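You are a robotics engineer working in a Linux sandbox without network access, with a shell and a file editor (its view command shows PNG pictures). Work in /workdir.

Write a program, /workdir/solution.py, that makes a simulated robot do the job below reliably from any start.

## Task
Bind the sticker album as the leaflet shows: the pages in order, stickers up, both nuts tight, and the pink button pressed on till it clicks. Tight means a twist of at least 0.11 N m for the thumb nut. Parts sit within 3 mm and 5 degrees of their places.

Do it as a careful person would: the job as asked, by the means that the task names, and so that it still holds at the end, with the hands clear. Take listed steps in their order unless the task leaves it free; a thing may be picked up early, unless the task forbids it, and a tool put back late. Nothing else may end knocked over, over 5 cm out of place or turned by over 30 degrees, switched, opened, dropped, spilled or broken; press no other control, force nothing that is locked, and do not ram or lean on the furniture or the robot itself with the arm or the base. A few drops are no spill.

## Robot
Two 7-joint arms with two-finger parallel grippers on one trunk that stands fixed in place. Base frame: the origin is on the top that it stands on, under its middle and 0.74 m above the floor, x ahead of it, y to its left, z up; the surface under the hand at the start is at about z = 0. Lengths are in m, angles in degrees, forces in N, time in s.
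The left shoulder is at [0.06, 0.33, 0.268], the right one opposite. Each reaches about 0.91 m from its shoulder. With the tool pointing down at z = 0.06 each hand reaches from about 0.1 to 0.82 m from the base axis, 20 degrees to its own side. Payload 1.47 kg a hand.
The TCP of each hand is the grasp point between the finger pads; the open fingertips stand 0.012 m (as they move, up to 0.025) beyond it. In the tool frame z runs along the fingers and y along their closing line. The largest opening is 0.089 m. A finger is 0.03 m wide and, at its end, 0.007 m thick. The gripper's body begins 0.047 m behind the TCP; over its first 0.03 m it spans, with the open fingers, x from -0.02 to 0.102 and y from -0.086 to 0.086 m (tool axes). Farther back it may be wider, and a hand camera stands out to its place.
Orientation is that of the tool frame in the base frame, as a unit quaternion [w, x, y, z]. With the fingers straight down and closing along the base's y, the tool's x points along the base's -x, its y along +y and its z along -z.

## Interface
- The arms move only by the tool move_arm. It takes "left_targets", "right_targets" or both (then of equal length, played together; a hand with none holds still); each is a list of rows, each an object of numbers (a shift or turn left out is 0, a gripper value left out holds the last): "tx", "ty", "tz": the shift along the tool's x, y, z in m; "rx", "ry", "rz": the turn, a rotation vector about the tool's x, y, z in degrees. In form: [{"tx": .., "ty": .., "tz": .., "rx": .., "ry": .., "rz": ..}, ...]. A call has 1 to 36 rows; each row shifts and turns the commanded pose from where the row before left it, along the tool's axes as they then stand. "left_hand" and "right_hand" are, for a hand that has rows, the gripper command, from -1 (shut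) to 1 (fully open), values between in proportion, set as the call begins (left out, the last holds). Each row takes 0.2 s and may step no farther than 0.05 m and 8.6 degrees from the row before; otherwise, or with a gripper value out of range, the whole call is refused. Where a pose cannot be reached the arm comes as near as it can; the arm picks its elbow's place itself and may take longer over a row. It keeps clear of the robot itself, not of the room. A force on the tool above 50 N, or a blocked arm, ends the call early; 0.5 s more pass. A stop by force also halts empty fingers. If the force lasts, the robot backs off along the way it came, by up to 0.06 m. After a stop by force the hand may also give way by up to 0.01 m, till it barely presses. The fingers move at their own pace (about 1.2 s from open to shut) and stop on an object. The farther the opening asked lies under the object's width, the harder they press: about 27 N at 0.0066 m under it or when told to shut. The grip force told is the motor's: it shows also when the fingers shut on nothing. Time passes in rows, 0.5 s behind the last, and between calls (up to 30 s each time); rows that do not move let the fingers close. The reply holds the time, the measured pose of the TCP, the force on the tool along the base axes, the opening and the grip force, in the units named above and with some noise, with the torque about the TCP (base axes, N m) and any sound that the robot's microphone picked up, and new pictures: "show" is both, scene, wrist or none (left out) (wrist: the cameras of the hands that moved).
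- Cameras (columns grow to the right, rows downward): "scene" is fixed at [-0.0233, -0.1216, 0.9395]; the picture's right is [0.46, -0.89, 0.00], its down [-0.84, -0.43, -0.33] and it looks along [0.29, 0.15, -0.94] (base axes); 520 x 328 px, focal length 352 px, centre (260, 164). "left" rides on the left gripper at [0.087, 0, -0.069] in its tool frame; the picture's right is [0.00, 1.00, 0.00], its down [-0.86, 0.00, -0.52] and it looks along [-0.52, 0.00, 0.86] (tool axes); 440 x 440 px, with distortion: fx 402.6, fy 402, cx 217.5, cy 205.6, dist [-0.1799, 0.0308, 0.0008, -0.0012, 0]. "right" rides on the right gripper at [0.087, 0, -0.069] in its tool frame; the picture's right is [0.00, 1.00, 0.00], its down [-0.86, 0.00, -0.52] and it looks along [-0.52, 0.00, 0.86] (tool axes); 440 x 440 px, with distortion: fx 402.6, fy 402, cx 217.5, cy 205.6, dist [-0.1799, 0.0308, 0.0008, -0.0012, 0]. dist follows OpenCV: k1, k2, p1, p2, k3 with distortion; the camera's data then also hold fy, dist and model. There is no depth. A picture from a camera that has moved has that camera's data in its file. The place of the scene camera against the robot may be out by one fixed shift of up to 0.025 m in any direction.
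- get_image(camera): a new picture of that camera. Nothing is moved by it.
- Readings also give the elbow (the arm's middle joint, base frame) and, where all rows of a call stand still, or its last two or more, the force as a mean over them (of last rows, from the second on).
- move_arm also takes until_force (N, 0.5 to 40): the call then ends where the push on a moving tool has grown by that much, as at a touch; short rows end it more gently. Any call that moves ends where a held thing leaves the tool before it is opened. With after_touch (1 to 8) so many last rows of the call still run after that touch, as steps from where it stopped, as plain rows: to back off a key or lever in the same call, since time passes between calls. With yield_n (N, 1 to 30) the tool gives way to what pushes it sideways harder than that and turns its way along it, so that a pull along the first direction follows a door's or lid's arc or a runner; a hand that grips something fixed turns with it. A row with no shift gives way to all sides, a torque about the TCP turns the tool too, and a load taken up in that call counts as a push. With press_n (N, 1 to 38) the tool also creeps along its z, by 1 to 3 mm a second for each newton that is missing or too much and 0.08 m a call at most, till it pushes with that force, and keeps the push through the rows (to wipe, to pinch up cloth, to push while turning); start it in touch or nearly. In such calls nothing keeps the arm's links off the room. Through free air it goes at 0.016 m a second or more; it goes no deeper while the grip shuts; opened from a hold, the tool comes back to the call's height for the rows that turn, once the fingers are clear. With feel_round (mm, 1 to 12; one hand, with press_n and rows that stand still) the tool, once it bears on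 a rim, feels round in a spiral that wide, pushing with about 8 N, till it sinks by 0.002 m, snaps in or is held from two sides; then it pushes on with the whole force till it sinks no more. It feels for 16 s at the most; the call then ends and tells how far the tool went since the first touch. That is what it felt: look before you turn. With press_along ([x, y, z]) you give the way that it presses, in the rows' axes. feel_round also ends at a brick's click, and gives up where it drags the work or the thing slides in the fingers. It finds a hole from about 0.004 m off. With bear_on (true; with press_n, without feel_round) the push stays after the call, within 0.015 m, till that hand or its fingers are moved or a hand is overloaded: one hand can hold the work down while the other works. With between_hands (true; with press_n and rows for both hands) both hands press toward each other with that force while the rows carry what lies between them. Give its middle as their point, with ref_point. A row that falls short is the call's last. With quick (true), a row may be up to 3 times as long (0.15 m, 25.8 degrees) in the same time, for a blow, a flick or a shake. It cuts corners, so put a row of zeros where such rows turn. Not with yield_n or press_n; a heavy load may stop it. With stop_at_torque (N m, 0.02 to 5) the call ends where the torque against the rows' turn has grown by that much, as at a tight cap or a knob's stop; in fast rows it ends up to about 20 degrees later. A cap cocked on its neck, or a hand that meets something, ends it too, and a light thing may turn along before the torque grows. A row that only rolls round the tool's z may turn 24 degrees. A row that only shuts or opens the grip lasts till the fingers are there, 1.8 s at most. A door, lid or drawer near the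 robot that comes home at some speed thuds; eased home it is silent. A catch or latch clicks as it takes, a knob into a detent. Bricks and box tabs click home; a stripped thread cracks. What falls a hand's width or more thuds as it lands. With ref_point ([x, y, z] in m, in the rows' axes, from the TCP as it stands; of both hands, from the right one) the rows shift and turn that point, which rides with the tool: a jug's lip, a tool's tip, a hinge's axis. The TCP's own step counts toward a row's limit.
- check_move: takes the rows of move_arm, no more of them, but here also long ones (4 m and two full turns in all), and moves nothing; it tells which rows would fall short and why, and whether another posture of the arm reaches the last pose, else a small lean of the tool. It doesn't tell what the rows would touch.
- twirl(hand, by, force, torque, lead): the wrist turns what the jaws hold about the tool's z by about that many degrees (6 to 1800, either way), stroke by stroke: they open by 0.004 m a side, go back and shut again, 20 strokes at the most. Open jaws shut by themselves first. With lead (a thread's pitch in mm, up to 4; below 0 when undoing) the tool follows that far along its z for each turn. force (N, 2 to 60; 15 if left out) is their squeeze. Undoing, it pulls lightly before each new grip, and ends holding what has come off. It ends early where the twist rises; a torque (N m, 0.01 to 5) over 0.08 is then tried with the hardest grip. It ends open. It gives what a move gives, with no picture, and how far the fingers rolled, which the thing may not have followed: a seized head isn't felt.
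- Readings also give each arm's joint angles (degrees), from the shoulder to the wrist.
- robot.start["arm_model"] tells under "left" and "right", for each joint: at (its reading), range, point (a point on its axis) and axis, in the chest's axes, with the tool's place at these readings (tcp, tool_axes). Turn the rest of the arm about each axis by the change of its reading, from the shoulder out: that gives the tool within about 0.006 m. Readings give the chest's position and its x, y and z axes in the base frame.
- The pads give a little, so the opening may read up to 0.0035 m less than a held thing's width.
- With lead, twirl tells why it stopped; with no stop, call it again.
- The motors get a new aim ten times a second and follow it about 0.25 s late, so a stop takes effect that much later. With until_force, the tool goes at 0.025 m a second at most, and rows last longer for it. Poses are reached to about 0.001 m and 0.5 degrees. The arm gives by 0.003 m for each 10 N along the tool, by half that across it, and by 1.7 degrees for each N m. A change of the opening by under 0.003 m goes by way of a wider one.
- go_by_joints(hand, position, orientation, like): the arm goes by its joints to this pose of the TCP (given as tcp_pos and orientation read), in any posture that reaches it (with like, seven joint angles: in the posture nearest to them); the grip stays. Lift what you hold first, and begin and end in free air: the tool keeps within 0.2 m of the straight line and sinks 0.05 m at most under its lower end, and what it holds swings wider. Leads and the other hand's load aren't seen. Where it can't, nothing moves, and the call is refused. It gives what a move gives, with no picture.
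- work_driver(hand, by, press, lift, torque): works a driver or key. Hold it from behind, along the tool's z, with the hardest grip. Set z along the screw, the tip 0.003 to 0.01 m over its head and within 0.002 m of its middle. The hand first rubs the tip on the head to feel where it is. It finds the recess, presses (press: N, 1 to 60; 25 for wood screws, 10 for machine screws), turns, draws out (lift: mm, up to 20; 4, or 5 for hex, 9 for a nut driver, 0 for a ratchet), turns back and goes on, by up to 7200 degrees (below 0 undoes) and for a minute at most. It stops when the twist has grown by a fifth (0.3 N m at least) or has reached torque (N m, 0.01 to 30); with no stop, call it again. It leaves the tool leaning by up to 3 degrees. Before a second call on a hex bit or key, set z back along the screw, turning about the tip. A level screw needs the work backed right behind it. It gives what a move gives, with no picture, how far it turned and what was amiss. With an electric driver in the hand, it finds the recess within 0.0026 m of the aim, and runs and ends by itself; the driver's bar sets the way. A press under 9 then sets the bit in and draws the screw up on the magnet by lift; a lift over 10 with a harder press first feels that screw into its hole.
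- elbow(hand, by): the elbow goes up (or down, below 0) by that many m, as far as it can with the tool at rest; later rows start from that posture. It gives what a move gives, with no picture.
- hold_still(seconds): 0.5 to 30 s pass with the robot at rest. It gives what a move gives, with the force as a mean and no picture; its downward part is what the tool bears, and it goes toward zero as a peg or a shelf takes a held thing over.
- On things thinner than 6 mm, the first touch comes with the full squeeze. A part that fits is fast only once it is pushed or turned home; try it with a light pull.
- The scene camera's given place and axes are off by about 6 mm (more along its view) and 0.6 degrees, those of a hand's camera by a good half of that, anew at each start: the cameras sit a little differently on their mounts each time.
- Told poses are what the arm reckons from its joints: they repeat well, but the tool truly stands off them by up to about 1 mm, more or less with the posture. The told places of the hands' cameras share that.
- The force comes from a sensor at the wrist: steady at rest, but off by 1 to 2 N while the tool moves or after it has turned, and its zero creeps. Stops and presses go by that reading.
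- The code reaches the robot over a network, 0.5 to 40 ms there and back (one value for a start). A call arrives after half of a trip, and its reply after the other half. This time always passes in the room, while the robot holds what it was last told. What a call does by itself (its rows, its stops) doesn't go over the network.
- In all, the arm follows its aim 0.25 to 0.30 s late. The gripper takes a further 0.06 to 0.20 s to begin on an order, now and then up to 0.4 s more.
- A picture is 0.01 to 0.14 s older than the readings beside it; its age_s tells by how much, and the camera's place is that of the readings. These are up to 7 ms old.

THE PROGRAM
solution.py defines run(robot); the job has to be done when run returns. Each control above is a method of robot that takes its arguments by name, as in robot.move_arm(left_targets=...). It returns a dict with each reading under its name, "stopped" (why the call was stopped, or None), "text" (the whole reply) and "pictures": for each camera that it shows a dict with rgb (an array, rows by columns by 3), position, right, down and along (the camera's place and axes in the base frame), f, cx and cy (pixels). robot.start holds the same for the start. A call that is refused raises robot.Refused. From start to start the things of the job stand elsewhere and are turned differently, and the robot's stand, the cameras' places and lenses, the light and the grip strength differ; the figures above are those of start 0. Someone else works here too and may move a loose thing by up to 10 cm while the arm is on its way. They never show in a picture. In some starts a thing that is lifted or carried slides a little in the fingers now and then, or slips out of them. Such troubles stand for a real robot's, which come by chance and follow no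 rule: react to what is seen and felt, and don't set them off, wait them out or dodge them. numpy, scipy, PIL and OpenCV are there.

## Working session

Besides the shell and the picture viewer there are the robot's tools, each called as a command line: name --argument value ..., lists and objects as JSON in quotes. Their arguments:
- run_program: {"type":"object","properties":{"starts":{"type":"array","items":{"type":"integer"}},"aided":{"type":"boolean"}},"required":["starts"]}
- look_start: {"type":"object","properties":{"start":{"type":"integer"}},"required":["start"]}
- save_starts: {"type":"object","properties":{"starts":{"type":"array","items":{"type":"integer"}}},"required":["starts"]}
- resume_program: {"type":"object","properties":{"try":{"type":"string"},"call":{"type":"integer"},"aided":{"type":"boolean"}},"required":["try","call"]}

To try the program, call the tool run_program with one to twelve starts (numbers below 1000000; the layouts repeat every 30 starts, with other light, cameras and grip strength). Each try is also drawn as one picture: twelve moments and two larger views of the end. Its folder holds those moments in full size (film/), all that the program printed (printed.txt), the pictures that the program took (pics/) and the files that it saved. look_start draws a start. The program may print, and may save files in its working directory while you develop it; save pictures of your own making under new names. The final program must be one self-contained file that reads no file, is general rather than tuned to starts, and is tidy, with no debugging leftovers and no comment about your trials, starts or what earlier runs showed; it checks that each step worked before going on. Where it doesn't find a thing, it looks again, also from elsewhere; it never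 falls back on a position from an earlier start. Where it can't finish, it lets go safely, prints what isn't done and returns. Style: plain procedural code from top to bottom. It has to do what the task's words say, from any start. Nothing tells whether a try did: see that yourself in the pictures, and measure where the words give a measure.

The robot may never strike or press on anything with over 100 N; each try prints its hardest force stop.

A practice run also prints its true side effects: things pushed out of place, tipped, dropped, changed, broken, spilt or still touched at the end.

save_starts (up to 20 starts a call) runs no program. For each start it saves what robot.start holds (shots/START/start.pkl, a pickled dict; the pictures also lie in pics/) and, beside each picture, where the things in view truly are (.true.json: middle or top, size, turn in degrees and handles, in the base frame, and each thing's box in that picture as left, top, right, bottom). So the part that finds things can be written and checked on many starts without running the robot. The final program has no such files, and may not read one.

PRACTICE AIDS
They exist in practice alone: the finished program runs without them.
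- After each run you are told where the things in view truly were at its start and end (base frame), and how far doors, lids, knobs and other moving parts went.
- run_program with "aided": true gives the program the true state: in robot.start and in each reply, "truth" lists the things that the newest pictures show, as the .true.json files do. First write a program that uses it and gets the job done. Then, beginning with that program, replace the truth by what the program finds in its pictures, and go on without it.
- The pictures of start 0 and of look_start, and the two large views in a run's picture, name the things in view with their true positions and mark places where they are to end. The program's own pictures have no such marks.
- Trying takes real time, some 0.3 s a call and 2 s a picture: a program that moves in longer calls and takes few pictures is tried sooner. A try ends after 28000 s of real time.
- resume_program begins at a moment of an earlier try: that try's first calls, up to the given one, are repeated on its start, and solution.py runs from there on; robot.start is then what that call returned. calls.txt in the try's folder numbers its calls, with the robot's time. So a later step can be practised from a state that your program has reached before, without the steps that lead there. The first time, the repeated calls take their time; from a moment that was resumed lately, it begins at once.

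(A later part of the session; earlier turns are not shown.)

```bash
cd /workdir && cat src/15_room.py src/20_see.py
```

```text
# ---------------------------------------------------------------- the room

def floor_at(points, margin=0.0):
    """The height of the board or, beside it, of the table."""
    return BOARD_Z * np.all(np.abs(points[..., :2] - S['middle'][:2]) - margin < BOARD_HALF, axis=-1)


def tall_at(points):
    """The height of the leaning leaflet, the wall, the trunk and the arms' bases."""
    x, y = (points[:, :2] - S['middle'][:2]).T
    height = np.clip((x - S['leaflet']) * LEAFLET_SLOPE, 0, 0.28) * (np.abs(y) < 0.33)
    height[y < WALL_Y] = 1.0
    trunk = np.hypot(np.maximum(points[:, 0], 0), points[:, 1])
    height[trunk < np.interp(points[:, 2], [0.1, 0.12], [0.062, 0.04])] = 1.0
    for hand in SIDE:
        distance = np.linalg.norm(points[:, :2] - shoulder(hand), axis=1)
        height[distance < np.interp(points[:, 2], [0.12, 0.2], [0.072, 0.11])] = 1.0
    return height


def low_at(points, margin):
    """The height of the board and of what stands on it, each thing widened by a margin."""
    height, z = floor_at(points, margin), S['middle'][2]
    boxes = [(pose, 0, y, 0.019, 0.006, BOARD_Z + SUPPORT_HEIGHT)
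             for pose in S['home'].values() for y in (-0.025, 0.025)]
    album, top = S['album']['left'], z + S['stack']
    cover = min(top, z + stack_height('bar'))
    boxes += [(album, 0, 0, 0.035, 0.069, z + 0.0003), (album, -0.003, 0, 0.031, 0.062, cover),
              (album, POST_X, 0, 0.01, 0.062, top),
              (album, STUD_X, STUD_Y, 0.004, 0.004, cover + STUD_HEIGHT)]
    boxes += [(album, POST_X, y, 0.004, 0.004, z + POST_HEIGHT) for y in (-POST_Y, POST_Y)]
    boxes += [(frame(place), 0, 0, 0.011, 0.011, place[2] + 0.01)
              for place in S['others'] + S['fixed']]
    for pose, x, y, half_x, half_y, level in boxes:
        outside = np.abs(apply(inverse(pose), points)[:, :2] - [x, y]) - [half_x, half_y]
        height = np.maximum(height, level * np.all(outside < margin, axis=1))
    return height


def hand_points(opening):
    """Points on the outside of the fingers, the gripper and the wrist, in the tool's frame."""
    tip, across = tip_depth(opening), np.linspace(-FINGER_HALF, FINGER_HALF, 7)
    parts = [grid(across, [-opening / 2 - thick, opening / 2 + thick]) + [0, 0, tip - up]
             for thick, up in ((-0.004, 0), (0, 0), (0.004, 0), (0.008, 0), (0.013, 0.016), (0.03, 0.04))]
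    parts += [grid(np.linspace(-0.02, 0.102, 7), np.linspace(-0.086, 0.086, 9)) + [0, 0, z]
              for z in (-0.047, -0.077)]
    parts += [grid([-0.06, 0, 0.06, 0.12], [-0.05, 0, 0.05]) + [0, 0, z]
              for z in (-0.11, -0.16, -0.22)]
    return np.vstack(parts)


def clearance(pose, opening, margin):
    """How far the hand at a pose is above the things under it. Behind the fingers, where its
    points lie far apart, the margin is wider."""
    local = hand_points(opening)
    margin = margin + np.interp(-local[:, 2:], (0.04, 0.047, 0.11), (0, 0.01, 0.025))
    points = apply(pose, local)
    return (points[:, 2] - np.maximum(tall_at(points), low_at(points, margin))).min()


def has_room(pose, opening):
    """Whether the hand at a pose is clear of the tall things."""
    points = apply(pose, hand_points(opening))
    return np.all(np.maximum(points[:, 2], 0) >= tall_at(points))

# ---------------------------------------------------------------- pictures

def look(hand):
    """A new picture from a hand at rest, with its colours balanced."""
    pic = dict(follow(hand, [S['aim'][hand]], show='wrist')['pictures'][hand])
    return prepare(pic, hand, tool(hand), gap(hand))


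def prepare(pic, hand, pose, opening):
    rgb = pic['rgb'].astype(np.float32)
    bright = rgb.max(2)
    plain = (bright - rgb.min(2) < 0.35 * bright) & (bright > 60) & (bright < 245)
    if plain.mean() > 0.2:
        S['white'][hand] = np.median(rgb[plain] / rgb[plain].mean(1)[:, None], 0)
    balanced = rgb / S['white'][hand]
    balanced = np.where(rgb > 248, balanced.max(2, keepdims=True), balanced)  # overexposed channels
    u, _, v = np.linalg.svd(np.transpose([pic['right'], pic['down'], pic['along']]))
    pic.update(hand=hand, tool=pose, gap=opening, told=frame(pic['position'], u @ v),
               smooth=cv2.GaussianBlur(balanced, (0, 0), 0.8))
    dbg_pic(pic)  #DBG
    return pic


def camera(pic):
    """The camera's pose, with its mount's error taken out."""
    return nudge(pic['told'], S['mount'][pic['hand']])


def lens(pic):
    scale = 1 + S['mount'][pic['hand']][6]
    return np.array([pic['f'], pic['fy']]) * scale, np.array([pic['cx'], pic['cy']])


def project(pic, points):
    local = apply(inverse(camera(pic)), points)
    depth = np.maximum(local[..., 2], 1e-4)
    x, y = np.clip(local[..., 0] / depth, -1, 1), np.clip(local[..., 1] / depth, -1, 1)
    k1, k2, p1, p2, k3 = pic['dist']
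    r = x * x + y * y
    radial = 1 + r * (k1 + r * (k2 + r * k3))
    focal, centre = lens(pic)
    return centre + focal * np.stack([x * radial + 2 * p1 * x * y + p2 * (r + 2 * x * x),
                                      y * radial + 2 * p2 * x * y + p1 * (r + 2 * y * y)], -1)


def rays(pic, pixels):
    focal, centre = lens(pic)
    flat = ((np.asarray(pixels, float) - centre) / focal).reshape(-1, 1, 2)
    flat = cv2.undistortPoints(flat, np.eye(3), np.asarray(pic['dist'], float))[:, 0]
    return np.c_[flat, np.ones(len(flat))] @ camera(pic)[:3, :3].T


def on_plane(pic, pixels, z):
    eye, directions = camera(pic)[:3, 3], rays(pic, pixels)
    return eye + directions * ((z - eye[2]) / np.minimum(directions[:, 2], -0.05))[:, None]


def sample(image, pixels):
    pixels = pixels.reshape(len(pixels), -1, 2).astype(np.float32)
    return cv2.remap(image, pixels[..., 0], pixels[..., 1], cv2.INTER_LINEAR,
                     borderMode=cv2.BORDER_REPLICATE)


def in_view(pic, points, margin=0.001):
    """Which points lie in the picture and not behind a finger."""
    pixels = project(pic, points)
    seen = np.all((pixels > 4) & (pixels < np.array(pic['rgb'].shape[1::-1]) - 5), axis=1)
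    back = inverse(pic['tool'])
    eye, ends = apply(back, camera(pic)[:3, 3]), apply(back, points)
    tip = tip_depth(pic['gap'])
    for x in np.linspace(-FINGER_HALF - margin, FINGER_HALF + margin, 12):
        share = (x - eye[0]) / np.minimum(ends[:, 0] - eye[0], -1e-6)
        _, y, z = (eye + share[:, None] * (ends - eye)).T
        thickness = np.interp(tip - z, [0.012, 0.016, 0.04], [0.007, 0.012, 0.03])
        across = np.abs(y) - pic['gap'] / 2
        seen &= ~((share < 1.02) & (z < tip + margin) & (across > -margin)
                  & (across < thickness + margin))
    return seen


def coloured(image, name):
    """Which pixels have a part's colour."""
    hue, spread, least, most = COLOUR[name]
    hsv = cv2.cvtColor(image / 255, cv2.COLOR_RGB2HSV)
    return ((np.abs(wrap(hsv[..., 0] - hue)) < spread) & (hsv[..., 1] > least)
            & (hsv[..., 1] <= most) & (hsv[..., 2] > 0.12))


def share_coloured(pic, name, points):
    """The share of these points that show the part's colour; nan if few are in view."""
    seen = in_view(pic, points)
    if seen.sum() < 0.2 * len(points):
        return np.nan
    return coloured(sample(pic['smooth'], project(pic, points[seen])), name).mean()


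def patches(pic, name):
    """The outlines of the patches that have a part's colour."""
    mask = coloured(pic['smooth'], name).astype(np.uint8)
    mask = cv2.morphologyEx(mask, cv2.MORPH_CLOSE, np.ones((3, 3), np.uint8))
    mask = cv2.morphologyEx(mask, cv2.MORPH_OPEN, np.ones((3, 3), np.uint8))
    contours = cv2.findContours(mask, cv2.RETR_EXTERNAL, cv2.CHAIN_APPROX_NONE)[0]
    return [c[:, 0] for c in contours if cv2.contourArea(c) > 30]


# ---------------------------------------------------------------- seeing flat parts

def rest_height(name):
    """The height of a part's top as it is laid out."""
    return BOARD_Z + THICK[name] + (0 if name == 'back' else SUPPORT_HEIGHT)


def pictured_share(pic, name, pose, x):
    """How much of a lengthwise band is taken up by stickers or the label."""
    band = grid(x + np.array([-0.002, 0, 0.002]), np.linspace(-0.05, 0.05, 40))
    return 1 - share_coloured(pic, name, apply(pose, band))


def shows_margin(pic, name, pose, ends=()):
    """Whether the plain margin along the holes, and that at these ends, has this part's colour."""
    width = HALF_WIDTH[name] - 0.004
    bands = [grid(np.linspace(0, width, 12), [end * 0.056]) for end in ends if name != 'bar']
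    return (share_coloured(pic, name, apply(pose, grid([width], np.linspace(-0.055, 0.055, 30)))) > 0.5
            and not any(share_coloured(pic, name, apply(pose, band)) < 0.4 for band in bands))


def fit_patch(pic, name, contour, guess):
    """Lifts and tilts a rough pose till the part's outline lies on a patch's. Gives the share of
    the outline that agrees, and the pose."""
    eye, directions = camera(pic)[:3, 3], rays(pic, contour[::max(1, len(contour) // 100)])
    spread = np.array([0.01, 0.01, 0.006, 0.08, 0.08, 0.1])

    def outside(change):
        back = inverse(nudge(guess, change) @ frame([0, 0, -THICK[name] / 2]))
        start, ways = apply(back, eye), directions @ back[:3, :3].T
        local = start[:2] - ways[:, :2] * start[2] / np.minimum(ways[:, 2:], -0.05)
        return (np.abs(local) - [HALF_WIDTH[name], HALF_LENGTH]).max(1)

    change = np.zeros(6)
    for soft in (0.004, 0.0015):
        change = least_squares(lambda x: np.r_[softened(outside(x) / soft), 0.7 * x / spread],
                               change, x_scale=spread, max_nfev=15).x
    pose = nudge(guess, change)
    corners = project(pic, apply(pose, grid([-1, 1], [-1, 1]) * [HALF_WIDTH[name], HALF_LENGTH, 0]))
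    length = np.abs(corners - corners[[1, 3, 0, 2]]).max(1).sum()
    return np.mean(np.abs(outside(change)) < 0.0025) * max(1, len(contour) / length), pose


def patch_pose(pic, name, contour):
    """The rough pose of a flat part that makes this patch, lying or leaning, or None."""
    fits = []
    for roll in np.radians((0, 30, -30, 55, -55)):
        z = rest_height(name) + 0.5 * HALF_WIDTH[name] * abs(roll)
        ground = on_plane(pic, contour, z)[:, :2].astype(np.float32)
        middle, size, angle = cv2.minAreaRect(ground * 1000)
        if size[0] > size[1]:
            size, angle = size[::-1], angle + 90
        if 90 < size[1] < 170 and 0.45 < size[0] / 2000 / HALF_WIDTH[name] < 2.2:
            guess = frame([*np.divide(middle, 1000), z], rot_z(wrap(2 * angle) / 2) @ rot([0, roll, 0]))
            share, pose = fit_patch(pic, name, contour, guess)
            fits.append((share - 0.05 * abs(roll), pose))
            if share > 0.85 and slant(pose[:3, 2]) < 10:
                break
    share, pose = max(fits, key=lambda fit: fit[0], default=(0, None))
    return pose if share > 0.6 else None


def spot_flats(pic, name):
    """Rough poses of the things in a picture that look like this part, face up. Stickers and label
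    lie off the middle, away from the holes; the bar and the back are plain."""
    found = []
    for contour in patches(pic, name):
        pose = patch_pose(pic, name, contour)
        if pose is None or not on_table(pose[:3, 3], -0.02) or not -0.012 < pose[2, 3] < 0.06:
            continue
        near, far = (pictured_share(pic, name, pose, x * HALF_WIDTH[name]) for x in (-0.46, 0.46))
        if name in ('bar', 'back'):
            if near < 0.25 and far < 0.25:
                found.append(pose)
        elif abs(near - far) > 0.2:
            found.append(pose @ frame([0, 0, 0], rot_z(180 * (far > near))))
    return found


def on_table(position, margin=0.0):
    """Whether a place lies before the leaflet, whose drawings have the parts' colours."""
    limit = S['middle'][0] + 0.21 if 'middle' in S else 0.55
    return 0 < position[0] < limit + margin and abs(position[1]) < 0.7


def outline(name):
    """Points along the rim of a flat part's top face, and their outward directions."""
    width, points, normals = HALF_WIDTH[name], [], []
    for side in (-1, 1):
        for y in np.arange(-0.057, 0.058, 0.002):
            if side > 0 or abs(y - TAB_Y.get(name, 1)) > 0.013:
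                points.append([side * width, y, 0])
                normals.append([side, 0, 0])
        for x in np.arange(0.002 - width, width - 0.0019, 0.001):
            points.append([x, side * HALF_LENGTH, 0])
            normals.append([0, side, 0])
    return np.array(points, float), np.array(normals, float)


def edge_offsets(slope, weight, offsets):
    """Where each row of slope has its best peak, and whether that is a true edge."""
    a, b, c = slope[:, :-2], slope[:, 1:-1], slope[:, 2:]
    merit = b * (weight * np.ones_like(slope))[:, 1:-1] * ((b >= a) & (b >= c))
    best = np.arange(len(slope)), merit.argmax(1)
    a, b, c = a[best], b[best], c[best]
    return offsets[1:-1][best[1]] + 0.25 * (a - c) / np.minimum(a - 2 * b + c, -1e-6), merit[best] > 1


def off_colour(profiles, colour):
    """How far pixels are from a colour in light or shade."""
    light = np.clip(profiles @ colour / (colour @ colour), 0.4, 1.3)
    return np.linalg.norm(profiles - light[..., None] * colour, axis=-1)


def teal(profiles):
    return np.maximum(profiles[..., 2] - profiles[..., 0], 0)


def flat_edges(pic, name, pose, reach, rim):
    """Pairs points of a part's outline with the edges found near them in the picture. The
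    outline is its silhouette or, with rim, that of its top face, for a part in the stack."""
    points, normals = outline(name)
    inner = apply(pose, points - 0.0025 * normals)
    if not rim:
        eye = apply(inverse(pose), camera(pic)[:3, 3])
        points[((eye - points) * normals).sum(1) > 0, 2] -= THICK[name]
    seen = in_view(pic, apply(pose, points))
    if seen.sum() < 20:
        return None
    points, normals, inner = points[seen], normals[seen], project(pic, inner[seen])
    pixels = project(pic, apply(pose, points))
    along = project(pic, apply(pose, points + 1e-4 * np.cross([0, 0, 1], normals))) - pixels
    across = along[:, ::-1] * [1, -1] / np.linalg.norm(along, axis=1)[:, None]
    across *= np.sign((across * (project(pic, apply(pose, points + 1e-4 * normals)) - pixels))
                      .sum(1))[:, None]
    own = coloured(sample(pic['smooth'], inner), name)[:, 0]
    if own.sum() < 10:
        return None
    colour = np.median(sample(pic['smooth'], inner)[own, 0], 0)
    offsets = np.arange(-reach - 0.5, reach + 0.6, 0.5)
    inside, before, after = (
        sample(pic['smooth'], pixels[:, None] + across[:, None] * (offsets + shift)[:, None])
        for shift in (-2.5, -0.5, 0.5))
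    if name == 'back':
        slope, weight, offsets = teal(before) - teal(after), 1, offsets + 0.3
    elif rim:
        slope = np.linalg.norm(after - before, axis=-1)
        weight = np.exp(-((inside - colour) ** 2).sum(-1) / (0.09 * colour @ colour))
    else:
        slope = off_colour(after, colour) - off_colour(before, colour)
        weight = 1 / (1 + (off_colour(inside, colour) / (0.08 * np.linalg.norm(colour))) ** 4)
    exact, good = edge_offsets(slope, weight, offsets)
    if good.sum() < 15:
        return None
    return points[good], (pixels + across * exact[:, None])[good], across[good], len(points)


def softened(errors):
    """Errors with the outliers tamed."""
    return np.sign(errors) * np.sqrt(np.log1p(errors ** 2))


def edge_misses(pic, pose, edges):
    points, pixels, across, _ = edges
    return ((project(pic, apply(pose, points)) - pixels) * across).sum(1)


def fit_flat(pic, name, guess, spread, rim=False, reaches=(16, 8, 4, 3)):
    """Fits a part's outline to a picture. spread tells how far each of the six coordinates may
    be from the guess. Gives the pose and the share of the visible outline that agrees."""
    spread = np.r_[spread[:3], np.radians(spread[3:])]
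    change = np.zeros(6)
    for reach in reaches:
        edges = flat_edges(pic, name, nudge(guess, change), reach, rim)
        if edges is None:
            return guess, 0.0
        soft = max(0.5, reach / 5)

        def misses(x):
            errors = edge_misses(pic, nudge(guess, x), edges) / soft
            return np.r_[softened(errors), 2 * x / spread]

        change = least_squares(misses, change, x_scale=spread, max_nfev=20).x
    pose = nudge(guess, change)
    score = (np.abs(edge_misses(pic, pose, edges)) < 1).sum() / edges[3]
    dbg_fit(pic, name, pose, edges, score)  #DBG
    return pose, score


# ---------------------------------------------------------------- finding the album

def view_pose(target, yaw, height):
    """The upright tool's pose at this height that has the target in the picture's middle."""
    pose = tool_pose([target[0], target[1], height], yaw)
    return pose @ frame([0.6 * (height + 0.069 - target[2]) - 0.087, 0, 0])


def find_album():
    """Roughly finds the album's back in its jig."""
    park('right')
    for x, y in ((0.3, 0.05), (0.26, -0.05), (0.36, 0.15), (0.3, -0.15), (0.2, 0.05)):
        travel('left', tool_pose([x, y, 0.3], 0, -15))
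        found = spot_flats(look('left'), 'back')
        if found:
            pose = min(found, key=lambda pose: pose[0, 3])
            S['middle'] = np.r_[pose[:2, 3], rest_height('back')]
            S['album'] = dict.fromkeys(SIDE, frame(S['middle'], rot_z(heading(pose[:3, 0]))))
            return
    raise Trouble("the album's back was not found")


def calibrate(hand):
    """Views the album's back from several sides and touches it. That gives the error of the
    camera's mount and the back's pose as this arm reckons it."""
    side, album, pics = SIDE[hand], S['album'][hand], []
    yaw = heading(album[:3, 0])
    set_gap(hand, FULL_GAP)
    for turn, height, dx, dy in ((90, 0.24, 0, 0.07), (20, 0.1, 0.025, 0), (180, 0.1, -0.025, 0),
                                 (90, 0.1, 0.03, 0), (90, 0.1, -0.03, 0)):
        pose = view_pose(album[:3, 3] + [dx, side * dy, 0], yaw + side * turn, height)
        (glide if pics else travel)(hand, pose)
        pics.append(look(hand))
    S['views'].append(pics[0])
    rough = [min(spot_flats(pic, 'back'), default=album,
                 key=lambda pose: np.linalg.norm(pose[:3, 3] - album[:3, 3])) for pic in pics]
    rough = [fit_flat(pic, 'back', pose, (0.01, 0.01, 0.005, 3, 3, 5), True)[0]
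             for pic, pose in zip(pics, rough)]
    edges = [flat_edges(pic, 'back', pose, 3, True) for pic, pose in zip(pics, rough)]
    if any(e is None for e in edges):
        return False

    width, middle = 0.02, np.mean([pose[:3, 3] for pose in rough], 0)
    level = tool_pose(middle + [0, 0, tip_depth(width)], yaw + 90 * side)
    glide(hand, at_height(level, 0.09), **jaws(hand, width))
    feel(hand, at_height(level, album[2, 3] + tip_depth(width) + 0.005), step=0.005)
    touched = feel(hand, at_height(level, album[2, 3] + tip_depth(width) - 0.005), 3, 0.001)
    z = tool(hand)[2, 3] - tip_depth(gap(hand))
    print('touch', touched, z)  #DBG
    rise(hand, 0.1)
    if not touched or abs(z - album[2, 3]) > 0.004:
        return False

    def album_at(x):
        return frame([middle[0] + x[7], middle[1] + x[8], z], rot_z(yaw + np.degrees(x[9])))

    spread = np.array([0.003] * 3 + [0.005] * 3 + [0.007, 0.02, 0.02, 0.1])

    def misses(x):
        S['mount'][hand] = x[:7]
        errors = [edge_misses(pic, album_at(x), e) for pic, e in zip(pics, edges)]
        return np.r_[0.25 * softened(np.concatenate(errors)), x / spread]

    best = least_squares(misses, np.zeros(10), x_scale=spread).x
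    error = np.median(np.abs(misses(best))) / 0.25
    S['album'][hand] = S['jig'][hand] = album_at(best)
    S['middle'] = S['album'][hand][:3, 3]
    print('CAL', hand, best[:3] * 1000, np.degrees(best[3:6]), best[6], fmt(album_at(best)), 'err %.2f' % error)  #DBG
    return error < 0.7


def track_posts(pic):
    """Finds the posts' tips by their outlines, since the album can shift in its jig."""
    jig, rim = S['jig'][pic['hand']], []
    eye = apply(inverse(jig), camera(pic)[:3, 3])
    for y in (-POST_Y, POST_Y):
        tip = np.array([POST_X, y, POST_HEIGHT - POST_RADIUS])
        side = unit(np.cross(tip - eye, [0, 0, 1]))
        end = unit(np.cross(side, tip - eye))
        rim += [(tip - [0, 0, down], sign * side)
                for down in np.linspace(0.001, 0.005, 4) for sign in (-1, 1)]
        rim += [(tip, np.cos(a) * side + np.sin(a) * end) for a in np.linspace(0, np.pi, 9)]
    axes, normals = np.transpose(rim, (1, 0, 2))
    shifts = grid(*[np.linspace(-0.0032, 0.0032, 33)] * 2)
    inner, outer = (
        sample(pic['smooth'], project(pic, apply(jig, shifts[:, None] + axes + radius * normals)))
        for radius in (POST_RADIUS - 0.0005, POST_RADIUS + 0.0005))
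    shift = shifts[np.sqrt(np.linalg.norm(inner - outer, axis=-1)).mean(1).argmax()]
    print('POSTS %.1f %.1f  %.2f' % (*shift[:2] * 1000, share_coloured(pic, 'nut', apply(jig, axes + shift))))  #DBG
    if share_coloured(pic, 'nut', apply(jig, axes + shift)) > 0.6:
        shift = shift * (np.linalg.norm(shift) > 0.0009)
        S['album'] = {hand: pose @ frame(shift) for hand, pose in S['jig'].items()}


def overviews():
    """Camera poses that between them show the whole table before the leaflet."""
    x, y = S['middle'][:2]
    for hand, dx, dy, yaw, height in (
            ('left', 0.0, 0.0, 90, 0.3), ('right', 0.0, 0.0, -90, 0.3),
            ('left', 0.0, 0.0, 0, 0.3), ('left', -0.12, 0.0, 180, 0.25),
            ('left', 0.05, 0.25, 0, 0.3), ('right', 0.05, -0.25, 0, 0.3),
            ('left', -0.1, 0.3, 130, 0.25), ('right', -0.1, -0.25, -130, 0.25),
            ('left', 0.1, 0.0, 0, 0.2), ('left', 0.0, 0.35, 70, 0.3)):
        pose = view_pose([x + dx, y + dy, 0], yaw, height)
        if has_room(pose, FULL_GAP) and reaches(hand, pose):
            yield hand, pose


def sightings(spot):
    """Yields what spot finds, first in the pictures at hand, then in new ones from all round."""
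    for pic in S['views'][::-1]:
        yield from spot(pic)
    S['views'] = []
    for hand, pose in overviews():
        set_gap(hand, FULL_GAP)
        if travel(hand, pose):
            S['views'].append(look(hand))
            yield from spot(S['views'][-1])
```

```bash
cd /workdir && cat src/30_flat.py src/40_small.py
```

```text
# ---------------------------------------------------------------- pages, cover and bar

def stack_height(name):
    """The height of the stack under this part, over the album's back."""
    return sum(THICK[below] for below in FLATS[:FLATS.index(name)])


def seat(hand, name):
    """Where a part belongs."""
    return S['album'][hand] @ frame([POST_X if name == 'bar' else 0, 0,
                                     stack_height(name) + THICK[name]])


def facing(name, pose, way=(1, 0, 0)):
    """The bar fits either way round; of its two frames this is the one whose x points that way."""
    return pose @ frame([0, 0, 0], rot_z(180 * (name == 'bar' and pose[:3, 0] @ way < 0)))


def flat_grip(name, pose, station, yaw):
    """The upright tool's pose across a part's width at a station along it, the fingertips well
    below its underside."""
    edges = apply(pose, grid([-HALF_WIDTH[name], HALF_WIDTH[name]], [station]))
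    tips = edges[:, 2].min() - THICK[name] - (0.003 if name == 'bar' else 0.0055)
    z = tips + tip_depth(2 * HALF_WIDTH[name])
    return tool_pose([*edges.mean(0)[:2], z], heading(pose[:3, 1]) - 90 + yaw)


def flat_grips(name, pose, hands, turns=(90, -90)):
    """Yields the grips with which a part can be both taken and put in, as the hand, its turn
    against the part and the tool's pose. None of them meets the index tab."""
    for station, turn, hand in product(STATIONS, turns, hands):
        take = flat_grip(name, pose, station, turn * SIDE[hand])
        put = flat_grip(name, seat(hand, name), station, turn * SIDE[hand])
        if (abs(station - TAB_Y.get(name, 1)) > 0.0255 and has_room(take, 0.07)
                and posture(hand, [at_height(take, TRAVEL_Z), at_height(take, 0.1), take]) is not None
                and posture(hand, [put]) is not None):
            yield hand, turn, take


def span(name, pose):
    """A part's width as seen from above."""
    return 2 * HALF_WIDTH[name] * np.hypot(*pose[:2, 0])


def free_grips(hand, turn, name, pose):
    """The tool's poses that grip a part, the deepest first, each with how far above it the tool
    has to stop, lest the closing fingers catch what the part lies on."""
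    grips, across = [], span(name, pose)
    for _, _, take in flat_grips(name, pose, [hand], [turn]):
        short = max(tip_depth(across) - tip_depth(opening) - clearance(take, opening, 0.001)
                    for opening in (across + 0.01, across - 0.01))
        over_board = take[2, 3] + short - tip_depth(across) < BOARD_Z + 0.001
        if short < 0.0076 and abs(pose[2, 0]) < np.sin(np.radians(STEEP)):
            cost = max(short, 0) + np.linalg.norm((take - pose)[:2, 3]) / 20
            grips.append((cost, take, 0 if over_board else max(0, short + 0.0003)))
    return [grip[1:] for grip in sorted(grips, key=lambda grip: grip[0])]


def shove_ways(name, pose):
    """Yields strokes of the shut fingers that push a part along its length, as the hand and the
    tool's first and last pose. Those that lead away from the album come first."""
    along, low = unit(pose[:3, 1] * [1, 1, 0]), -np.copysign(HALF_WIDTH[name], pose[2, 0])
    away = np.copysign(1, along @ (pose[:3, 3] - S['middle']))
    for sign, stroke, share in product((away, -away), (0.07, 0.045), (0.6, 1, 0, 1.3, -0.6, -1, -1.3)):
        band = np.clip(share * low + np.array([-FINGER_HALF, FINGER_HALF]), -abs(low), abs(low))
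        top = apply(pose, grid(band, [-sign * HALF_LENGTH]))[:, 2].max()
        start = apply(pose, [share * low, -sign * (HALF_LENGTH + 0.025), 0])
        ways = []
        for hand, turn in product(SIDE, (90, -90)):
            path = [tool_pose(start + sign * along * way, heading(along) + turn)
                    for way in np.linspace(0, stroke, 10)]
            z = max(p[2, 3] - clearance(p, 0, 0.002) for p in path)
            first, last = at_height(path[0], z), at_height(path[-1], z)
            if z - tip_depth(0) < top - 0.0015 and reaches(hand, first) and reaches(hand, last):
                ways.append((hand, first, last))
        if ways:
            yield min(ways, key=lambda way: abs(wrist_roll(*way[:2])))


def shove(hand, first, last):
    """Goes down behind a part and pushes it. Tells whether the fingers got down."""
    print('SHOVE', hand, fmt(first), fmt(last))  #DBG
    set_gap(hand, 0)
    if not travel(hand, at_height(first, max(0.11, first[2, 3] + 0.03)), [first, last]):
        return False
    touched = feel(hand, shifted(first, [0, 0, -0.003]), 4, 0.002)
    down = tool(hand)[2, 3] < first[2, 3] + 0.002
    if down:
        glide(hand, shifted(S['aim'][hand], [0, 0, 0.0005 if touched else 0.004]))
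        feel(hand, at_height(last, S['aim'][hand][2, 3]), 6)
        glide(hand, shifted(S['aim'][hand], 0.004 * unit(first[:3, 3] - last[:3, 3])))
    rise(hand, 0.11, 0.01)
    return down


def measure_flat(hand, name, guess):
    """The exact pose of a part that lies under the hand, or None. One picture tells little about
    height and tilt, so a pose level on the supports is preferred where it fits as well."""
    pic = look(hand)
    near = [pose for pose in spot_flats(pic, name)
            if np.linalg.norm(pose[:3, 3] - guess[:3, 3]) < 0.03]
    pose = facing(name, (near + [guess])[0], guess[:3, 0])
    pose, score = fit_flat(pic, name, pose, (0.005, 0.005, 0.005, 4, 4, 5), reaches=(10, 5, 3))
    eye, z = camera(pic)[:3, 3], rest_height(name)
    place = eye + (pose[:3, 3] - eye) * (z - eye[2]) / (pose[2, 3] - eye[2])
    level, fit = fit_flat(pic, name, frame(place, rot_z(heading(pose[:3, 0]))),
                          (0.005, 0.005, 0.0001, 0.05, 0.05, 5), reaches=(5, 3))
    if fit > score - 0.15 * (slant(pose[:3, 2]) < 4 and abs(pose[2, 3] - z) < 0.005):
        pose, score = level, max(fit, score)
    return pose if score > 0.55 and shows_margin(pic, name, pose) else None


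def find_flat(name, swap):
    """Looks for a part, and then at it from close by; with swap, using the worse placed hand. Gives
    the hand that stands over it, its turn against the part and the part's exact pose."""
    for guess in sightings(lambda pic: spot_flats(pic, name)):
        guess = facing(name, guess)
        for hand, turn, take in flat_grips(name, guess, hands_for(guess[:3, 3])[::-1 if swap else 1]):
            z = max(0.11, guess[2, 3] + 0.075)
            hover = at_height(flat_grip(name, guess, 0, turn * SIDE[hand]), z)
            set_gap(hand, FULL_GAP)
            if travel(hand, hover, [take]) or travel(hand, at_height(take, z), [take]):
                pose = measure_flat(hand, name, guess)
                if pose is not None:
                    return hand, turn, pose
                break
    raise Trouble(f'the {name} part was not found')


def take_flat(hand, name, pose, take, stop):
    """Picks up a part that lies under the hand. Where the fingertips cannot get below it they
    press only lightly, lest they ride up over its edges. Gives its pose in the hand, or None."""
    width, across = 2 * HALF_WIDTH[name], span(name, pose)
    top = take[2, 3] + 0.02 + width * abs(pose[2, 0]) + 0.03 * abs(pose[2, 1])
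    glide(hand, at_height(take, top), **jaws(hand, across + 0.01))
    growth = tip_depth(across) - tip_depth(gap(hand))
    touched = feel(hand, shifted(take, [0, 0, stop]))
    if touched:
        glide(hand, shifted(S['aim'][hand], [0, 0, growth - 0.0005]))
    squeeze = 0.0037 if touched or stop > 0.002 else 0.012
    if tool(hand)[2, 3] < take[2, 3] + 0.009:
        set_gap(hand, across - squeeze)
        if holds(hand) and abs(gap(hand) - across + 0.001) < 0.004:
            held = inverse(tool(hand)) @ pose
            S['home'].setdefault(name, pose)
            rise(hand, tool(hand)[2, 3] + 0.01, 0.005)
            return held
        set_gap(hand, width + 0.01)
    rise(hand, 0.1, 0.01)
    return None


def measure_held(hand, name, held):
    """The pose of a flat part in the hand, where it may have slid, or None."""
    pic = look(hand)
    kept, kept_score = fit_flat(pic, name, tool(hand) @ held, (0.002, 0.005, 0.0005, 0.5, 2, 2),
                                reaches=(10, 5, 3))
    best, best_score = kept, kept_score + 0.08 * (kept_score > 0.7)
    for slide, sink, tip in ((0, 0, 0), (0, -0.004, 0), (0.006, 0, 0), (-0.006, 0, 0), (0, 0, 8),
                             (0, 0, -8), (0, 0.004, 0), (0.013, 0, 0), (-0.013, 0, 0),
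                             (0, 0, 17), (0, 0, -17)):
        if best_score > 0.9:
            break
        guess = tool(hand) @ held @ frame([0, slide, sink], rot([np.radians(tip), 0, 0]))
        pose, score = fit_flat(pic, name, guess, (0.002, 0.01, 0.004, 10, 4, 2))
        if score > best_score:
            best, best_score = pose, score
    return inverse(tool(hand)) @ best if best_score > 0.6 else None


def tips_height(hand, pose):
    """The height of the lowest fingertip corner with the tool at a pose."""
    reach = gap(hand) / 2 + 0.007
    corners = grid([-FINGER_HALF, FINGER_HALF], [-reach, reach]) + [0, 0, tip_depth(gap(hand))]
    return apply(pose, corners)[:, 2].min()


def put_back(hand, name, held):
    """Lays the held part down where it was first found."""
    upright = tool_pose([0, 0, 0], tool_yaw(S['aim'][hand]))
    part, home = upright @ held, S['home'][name]
    turn = rot_z(heading(home[:3, 1]) - heading(part[:3, 1]))
    pose = frame(home[:3, 3], turn) @ shifted(upright, -part[:3, 3])
    hang = abs(part[2, 0]) * HALF_WIDTH[name] + abs(part[2, 1]) * HALF_LENGTH
    z = S['middle'][2] + POST_HEIGHT + 0.018 + hang - part[2, 3]
    print('PUT BACK', name, fmt(part))  #DBG
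    rise(hand, z, 0.01)
    if holds(hand):
        carry(hand, at_height(pose, z))
    if holds(hand):
        glide(hand, shifted(pose, [0, 0, hang + 0.012]), 0.01)
        feel(hand, shifted(pose, [0, 0, -0.004]))


def thread_flat(hand, name, held):
    """Lowers the held part over the posts, till the fingertips are just above the stack. One that
    sits askew in the fingers, or will not go on, is put back."""
    target = seat(hand, name)
    tips = S['album'][hand][2, 3] + POST_HEIGHT
    over = at_height(S['album'][hand], tips + THICK[name] + 0.014)
    for offset in ((0, 0), (0, 0), (0, 0.0012), (0, -0.0012), (0.0012, 0), (-0.0012, 0)):
        if not holds(hand) or slant(-held[:3, 2]) > ASKEW:
            break
        rise(hand, (over @ inverse(held))[2, 3], 0.01)
        if holds(hand):
            carry(hand, over @ inverse(held))
        seen = measure_held(hand, name, held) if holds(hand) else None
        if seen is None:
            break
        held = seen
        print('HELD', name, fmt(inverse(held)))  #DBG
        if slant(-held[:3, 2]) > ASKEW:
            break
        aim = shifted(target, [*offset, 0]) @ inverse(held)
        start = shifted(aim, [0, 0, tips + THICK[name] + 0.002 - target[2, 3]])
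        glide(hand, shifted(start, [0, 0, 0.008]), 0.01)
        if not feel(hand, start, 5, 0.004):
            settle(hand, start)
            if not feel(hand, shifted(start, [0, 0, -0.008]), 7, 0.001):
                short = target[2, 3] - THICK[name] + 0.001 - tips_height(hand, aim)
                feel(hand, shifted(aim, [0, 0, max(short, 0)]), 7, 0.003)
                return
        print('BLOCKED', name)  #DBG
        rise(hand, start[2, 3] + 0.012, 0.004)
    if holds(hand):
        put_back(hand, name, held)


def press_on(hand, pose, top, push):
    """Presses on a part with shut fingertips. Gives how far it stands above the given top."""
    pose = at_height(pose, top + tip_depth(0))
    above = S['middle'][2] + POST_HEIGHT + 0.016 + tip_depth(0)
    rise(hand, above, 0.01)
    glide(hand, at_height(pose, above))
    set_gap(hand, 0)
    feel(hand, shifted(pose, [0, 0, -0.005]), push, 0.001)
    proud = tool(hand)[2, 3] - pose[2, 3] + TIP_GIVE
    print('HOME %.1f' % (proud * 1000), S['clicked'])  #DBG
    rise(hand, 0.1)
    return proud


def on_posts(hand, name, pose):
    """Whether both holes of a part at this pose lie at the posts."""
    holes = grid([0 if name == 'bar' else POST_X], [-POST_Y, POST_Y])
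    misses = apply(pose, holes) - apply(seat(hand, name), holes)
    return np.linalg.norm(misses[:, :2], axis=1).max() < 0.0035


def seat_miss(hand, name):
    """Looks at the album. Gives a part's pose against its place if it is on both posts, or None."""
    rise(hand, 0.095, 0.01)
    glide(hand, view_pose(seat(hand, name)[:3, 3], tool_yaw(S['aim'][hand]), 0.11),
          **jaws(hand, FULL_GAP))
    pic = look(hand)
    track_posts(pic)
    target = seat(hand, name)
    pose, score = fit_flat(pic, name, target, (0.003, 0.003, 0.003, 3, 3, 3), True, (6, 4, 3))
    for guess in spot_flats(pic, name):
        other, fit = fit_flat(pic, name, facing(name, guess), (0.003, 0.003, 0.003, 3, 3, 3), True)
        if fit > score + 0.05 and np.linalg.norm(other[:3, 3] - target[:3, 3]) < 0.15:
            pose, score = other, fit
    print('SEAT', name, fmt(inverse(target) @ pose), '%.2f' % score, shows_margin(pic, name, pose, (-1, 1)), on_posts(hand, name, pose))  #DBG
    if score > 0.55 and on_posts(hand, name, pose) and shows_margin(pic, name, pose, (-1, 1)):
        return inverse(target) @ pose
    return None


def is_seated(hand, name):
    """Whether a part lies in its place. One that hangs on the posts is pressed down."""
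    miss = seat_miss(hand, name)
    if miss is None or abs(miss[2, 3]) < 0.0022 and slant(miss[:3, 2]) < 2.5:
        return miss is not None
    between = tool_pose(apply(S['album'][hand], [POST_X, 0, 0]), tool_yaw(S['aim'][hand]))
    return (abs(press_on(hand, between, seat(hand, name)[2, 3], 6)) < 0.002
            and seat_miss(hand, name) is not None)


def move_flat(hand, turn, name, pose, misses):
    """Takes a part to the posts and lets go. One that leans too steeply to be gripped, or leaves
    the fingers no room, is only pushed clear. After each miss another way is tried. Tells whether
    the part was picked up."""
    grips = free_grips(hand, turn, name, pose)[:3]
    print('FOUND', name, fmt(inverse(S['album'][hand]) @ pose), 'grips', [(round((inverse(pose) @ t)[1, 3] * 1000), round(s * 1000, 1)) for t, s in grips], 'misses', misses)  #DBG
    choice = misses % (len(grips) + 2)
    if choice >= len(grips):
        ways = list(shove_ways(name, pose))
        skip = 5 * (misses - len(grips)) % max(len(ways), 1)
        for way in ways[skip:] + ways[:skip]:
            if shove(*way):
                break
        return False
    held = take_flat(hand, name, pose, *grips[choice])
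    if held is None:
        return False
    thread_flat(hand, name, held)
    if holds(hand):
        set_gap(hand, gap(hand) + 0.008)
    return True


def bind_flat(name):
    """Puts a page, the cover or the bar on the posts, from wherever it is or has fallen."""
    last, misses = np.zeros(3), 0
    for _ in range(16):
        hand, turn, pose = find_flat(name, misses % 4 == 3)
        misses = misses + 1 if np.linalg.norm(pose[:3, 3] - last) < 0.01 else 0
        last = pose[:3, 3]
        there = misses == 0 and on_posts(hand, name, pose)
        if (there or move_flat(hand, turn, name, pose, misses)) and is_seated(hand, name):
            S['stack'] += THICK[name]
            return
        print('NOT SEATED', name)  #DBG
        S['views'] = []
    raise Trouble(f'the {name} part is not on the posts')


# ---------------------------------------------------------------- seeing nuts and button

def round_patches(pic, name, z):
    """The patches that could be a nut or the button at about this height, with their places."""
    found = []
    for contour in patches(pic, name):
        (u, v), radius = cv2.minEnclosingCircle(contour)
        place = on_plane(pic, [[u, v]], z)[0]
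        size = 2 * radius * apply(inverse(camera(pic)), place)[2] / pic['f']
        fill = cv2.contourArea(cv2.convexHull(contour)) / (np.pi * radius ** 2)
        if 0.015 < size < 0.034 and fill > 0.5:
            found.append((place, contour))
    return found


def spot_rounds(pic, name):
    """Rough places of the loose things in a picture that look like a nut or the button."""
    found, eye = [], camera(pic)[:3, 3]
    for place, _ in round_patches(pic, name, BOARD_Z + HEIGHT[name] / 2):
        if not floor_at(place):
            place = eye + (place - eye) * (eye[2] - HEIGHT[name] / 2) / (eye[2] - place[2])
        fixed = any(np.linalg.norm(np.cross(unit(place - eye), done - eye)) < 0.009
                    for done in S['fixed'])
        if on_table(place, 0.015) and not fixed:
            found.append(place)
    return found


def round_frame(middle, axis):
    """A round part's frame: in its middle, z pointing from its bore to its cap."""
    turn = np.cross([0, 0, 1], unit(axis))
    return frame(middle, rot(unit(turn + [1e-9, 0, 0]) * np.radians(slant(unit(axis)))))


def ring(radius, z, count=24):
    angles = np.linspace(0, 2 * np.pi, count, endpoint=False)
    return np.c_[radius * np.cos(angles), radius * np.sin(angles), np.full(count, z)]


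def extents(ways, basis):
    """How far a bundle of rays reaches to each side of the basis's last axis."""
    local = ways @ basis
    return (local[:, :2] / local[:, 2:] @ ring(1, 0)[:, :2].T).max(0)


def bore_evidence(pic, name, pose):
    """Above zero where the end that is in view looks as it should: dark in the middle for the
    bore's end, plain for the cap."""
    facing = pose[:3, 2] @ unit(camera(pic)[:3, 3] - pose[:3, 3])
    z = np.sign(facing) * HEIGHT[name] / 2
    middle, around = (sample(pic['smooth'], project(pic, apply(pose, ring(radius, z)))).max(2)
                      for radius in (0.0012, 0.0055))
    darkness = np.clip(0.72 - np.median(middle) / np.percentile(around, 25), -0.25, 0.25) * 4
    return -darkness * np.sign(facing) * np.clip(2.5 * abs(facing) - 0.4, 0, 1)


def fit_round(pics, name, place):
    """The pose of a nut or the button from its silhouettes in pictures from several sides, or
    None."""
    views = []
    for pic in pics:
        near = [(np.linalg.norm(at - place), contour)
                for at, contour in round_patches(pic, name, place[2])]
        distance, contour = min(near, key=lambda item: item[0], default=(1, None))
        if distance < 0.025:
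            ways = rays(pic, contour)
            basis = round_frame(place, ways.mean(0))[:3, :3]
            views.append((pic, camera(pic)[:3, 3], basis, extents(ways, basis)))
    if len(views) < 2:
        return None
    body = np.vstack([ring(radius, z - HEIGHT[name] / 2) for radius, z in PROFILE[name]])

    def pose_at(start, x):
        return nudge(start, np.r_[x[:5], 0])

    def misses(x, start):
        points = apply(pose_at(start, x), body)
        return np.concatenate([(extents(points - eye, basis) - seen) * np.linalg.norm(place - eye)
                               for _, eye, basis, seen in views]) + x[5]

    def penalised(x, start):
        return np.r_[softened(misses(x, start) / 0.00025), x[5] / 0.0001]

    across = np.vstack([basis[:, :2].T for _, _, basis, _ in views])
    offsets = np.concatenate([eye @ basis[:, :2] for _, eye, basis, _ in views])
    middle = np.linalg.lstsq(across, offsets, rcond=None)[0]
    found = []
    for axis in np.vstack([[[0, 0, 1], [0, 0, -1]], ring(1, 0.6, 5), -ring(1, 0.6, 5)]):
        start = round_frame(middle, axis)
        best = least_squares(penalised, np.zeros(6), x_scale=[0.001] * 3 + [0.2, 0.2, 0.0003],
                             args=(start,), max_nfev=15)
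        pose = pose_at(start, best.x)
        evidence = sum(bore_evidence(pic, name, pose) for pic, *_ in views)
        found.append((best.cost - 4 * evidence, np.median(np.abs(misses(best.x, start))), pose))
    cost, error, pose = min(found, key=lambda item: item[0])
    print('ROUND', name, [p['n'] for p, *_ in views], (pose[:3, 3] * 1000).round(1), 'tilt %.0f to %.0f' % (slant(pose[:3, 2]), heading(pose[:3, 2])), 'err %.2f cost %.1f' % (error * 1000, cost), 'next', min([(round(c, 1), round(slant(p[:3, 2]))) for c, e, p in found if p[:3, 2] @ pose[:3, 2] < 0.9], default=None), [round(float(bore_evidence(p, name, pose)), 1) for p, *_ in views])  #DBG
    return pose if error < 0.0006 and np.linalg.norm(pose[:3, 3] - place) < 0.04 else None


def close_views(hand, place):
    """Tool poses from which a place is seen from close by, each from another side."""
    toward, used = heading(shoulder(hand) - place[:2]), []
    for turn in (0, 45, -45, 90, -90, 135, -135, *range(-180, 180, 10)):
        if any(abs(wrap(turn - other)) < 20 for other in used):
            continue
        for back, up in ((0, 0.065), (0.05, 0.065), (0.1, 0.09), (0.14, 0.12)):
            pose = tool_pose(place + [0, 0, up], toward + turn) @ frame([back, 0, 0])
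            if clearance(pose, FULL_GAP, 0.01) > 0.008 and reaches(hand, pose):
                used.append(turn)
                yield pose
                break


def measure_round(name, place):
    """Looks at a round part from three sides. Gives the hand and the part's pose, or Nones."""
    for hand in hands_for(place):
        pics = []
        for pose in close_views(hand, place):
            set_gap(hand, FULL_GAP)
            if travel(hand, pose):
                pics.append(look(hand))
                if not any(np.linalg.norm(at - place) < 0.03
                           for at, _ in round_patches(pics[0], name, place[2])):
                    return None, None
            if len(pics) >= 3:
                part = fit_round(pics, name, place)
                if part is not None or len(pics) > 3:
                    break
        else:
            part = fit_round(pics, name, place)
        if part is not None:
            S['others'] = [at for pic in pics for kind in HEIGHT for at in spot_rounds(pic, kind)
                           if np.linalg.norm(at[:2] - part[:2, 3]) > 0.015]
            return hand, part
    return None, None
```

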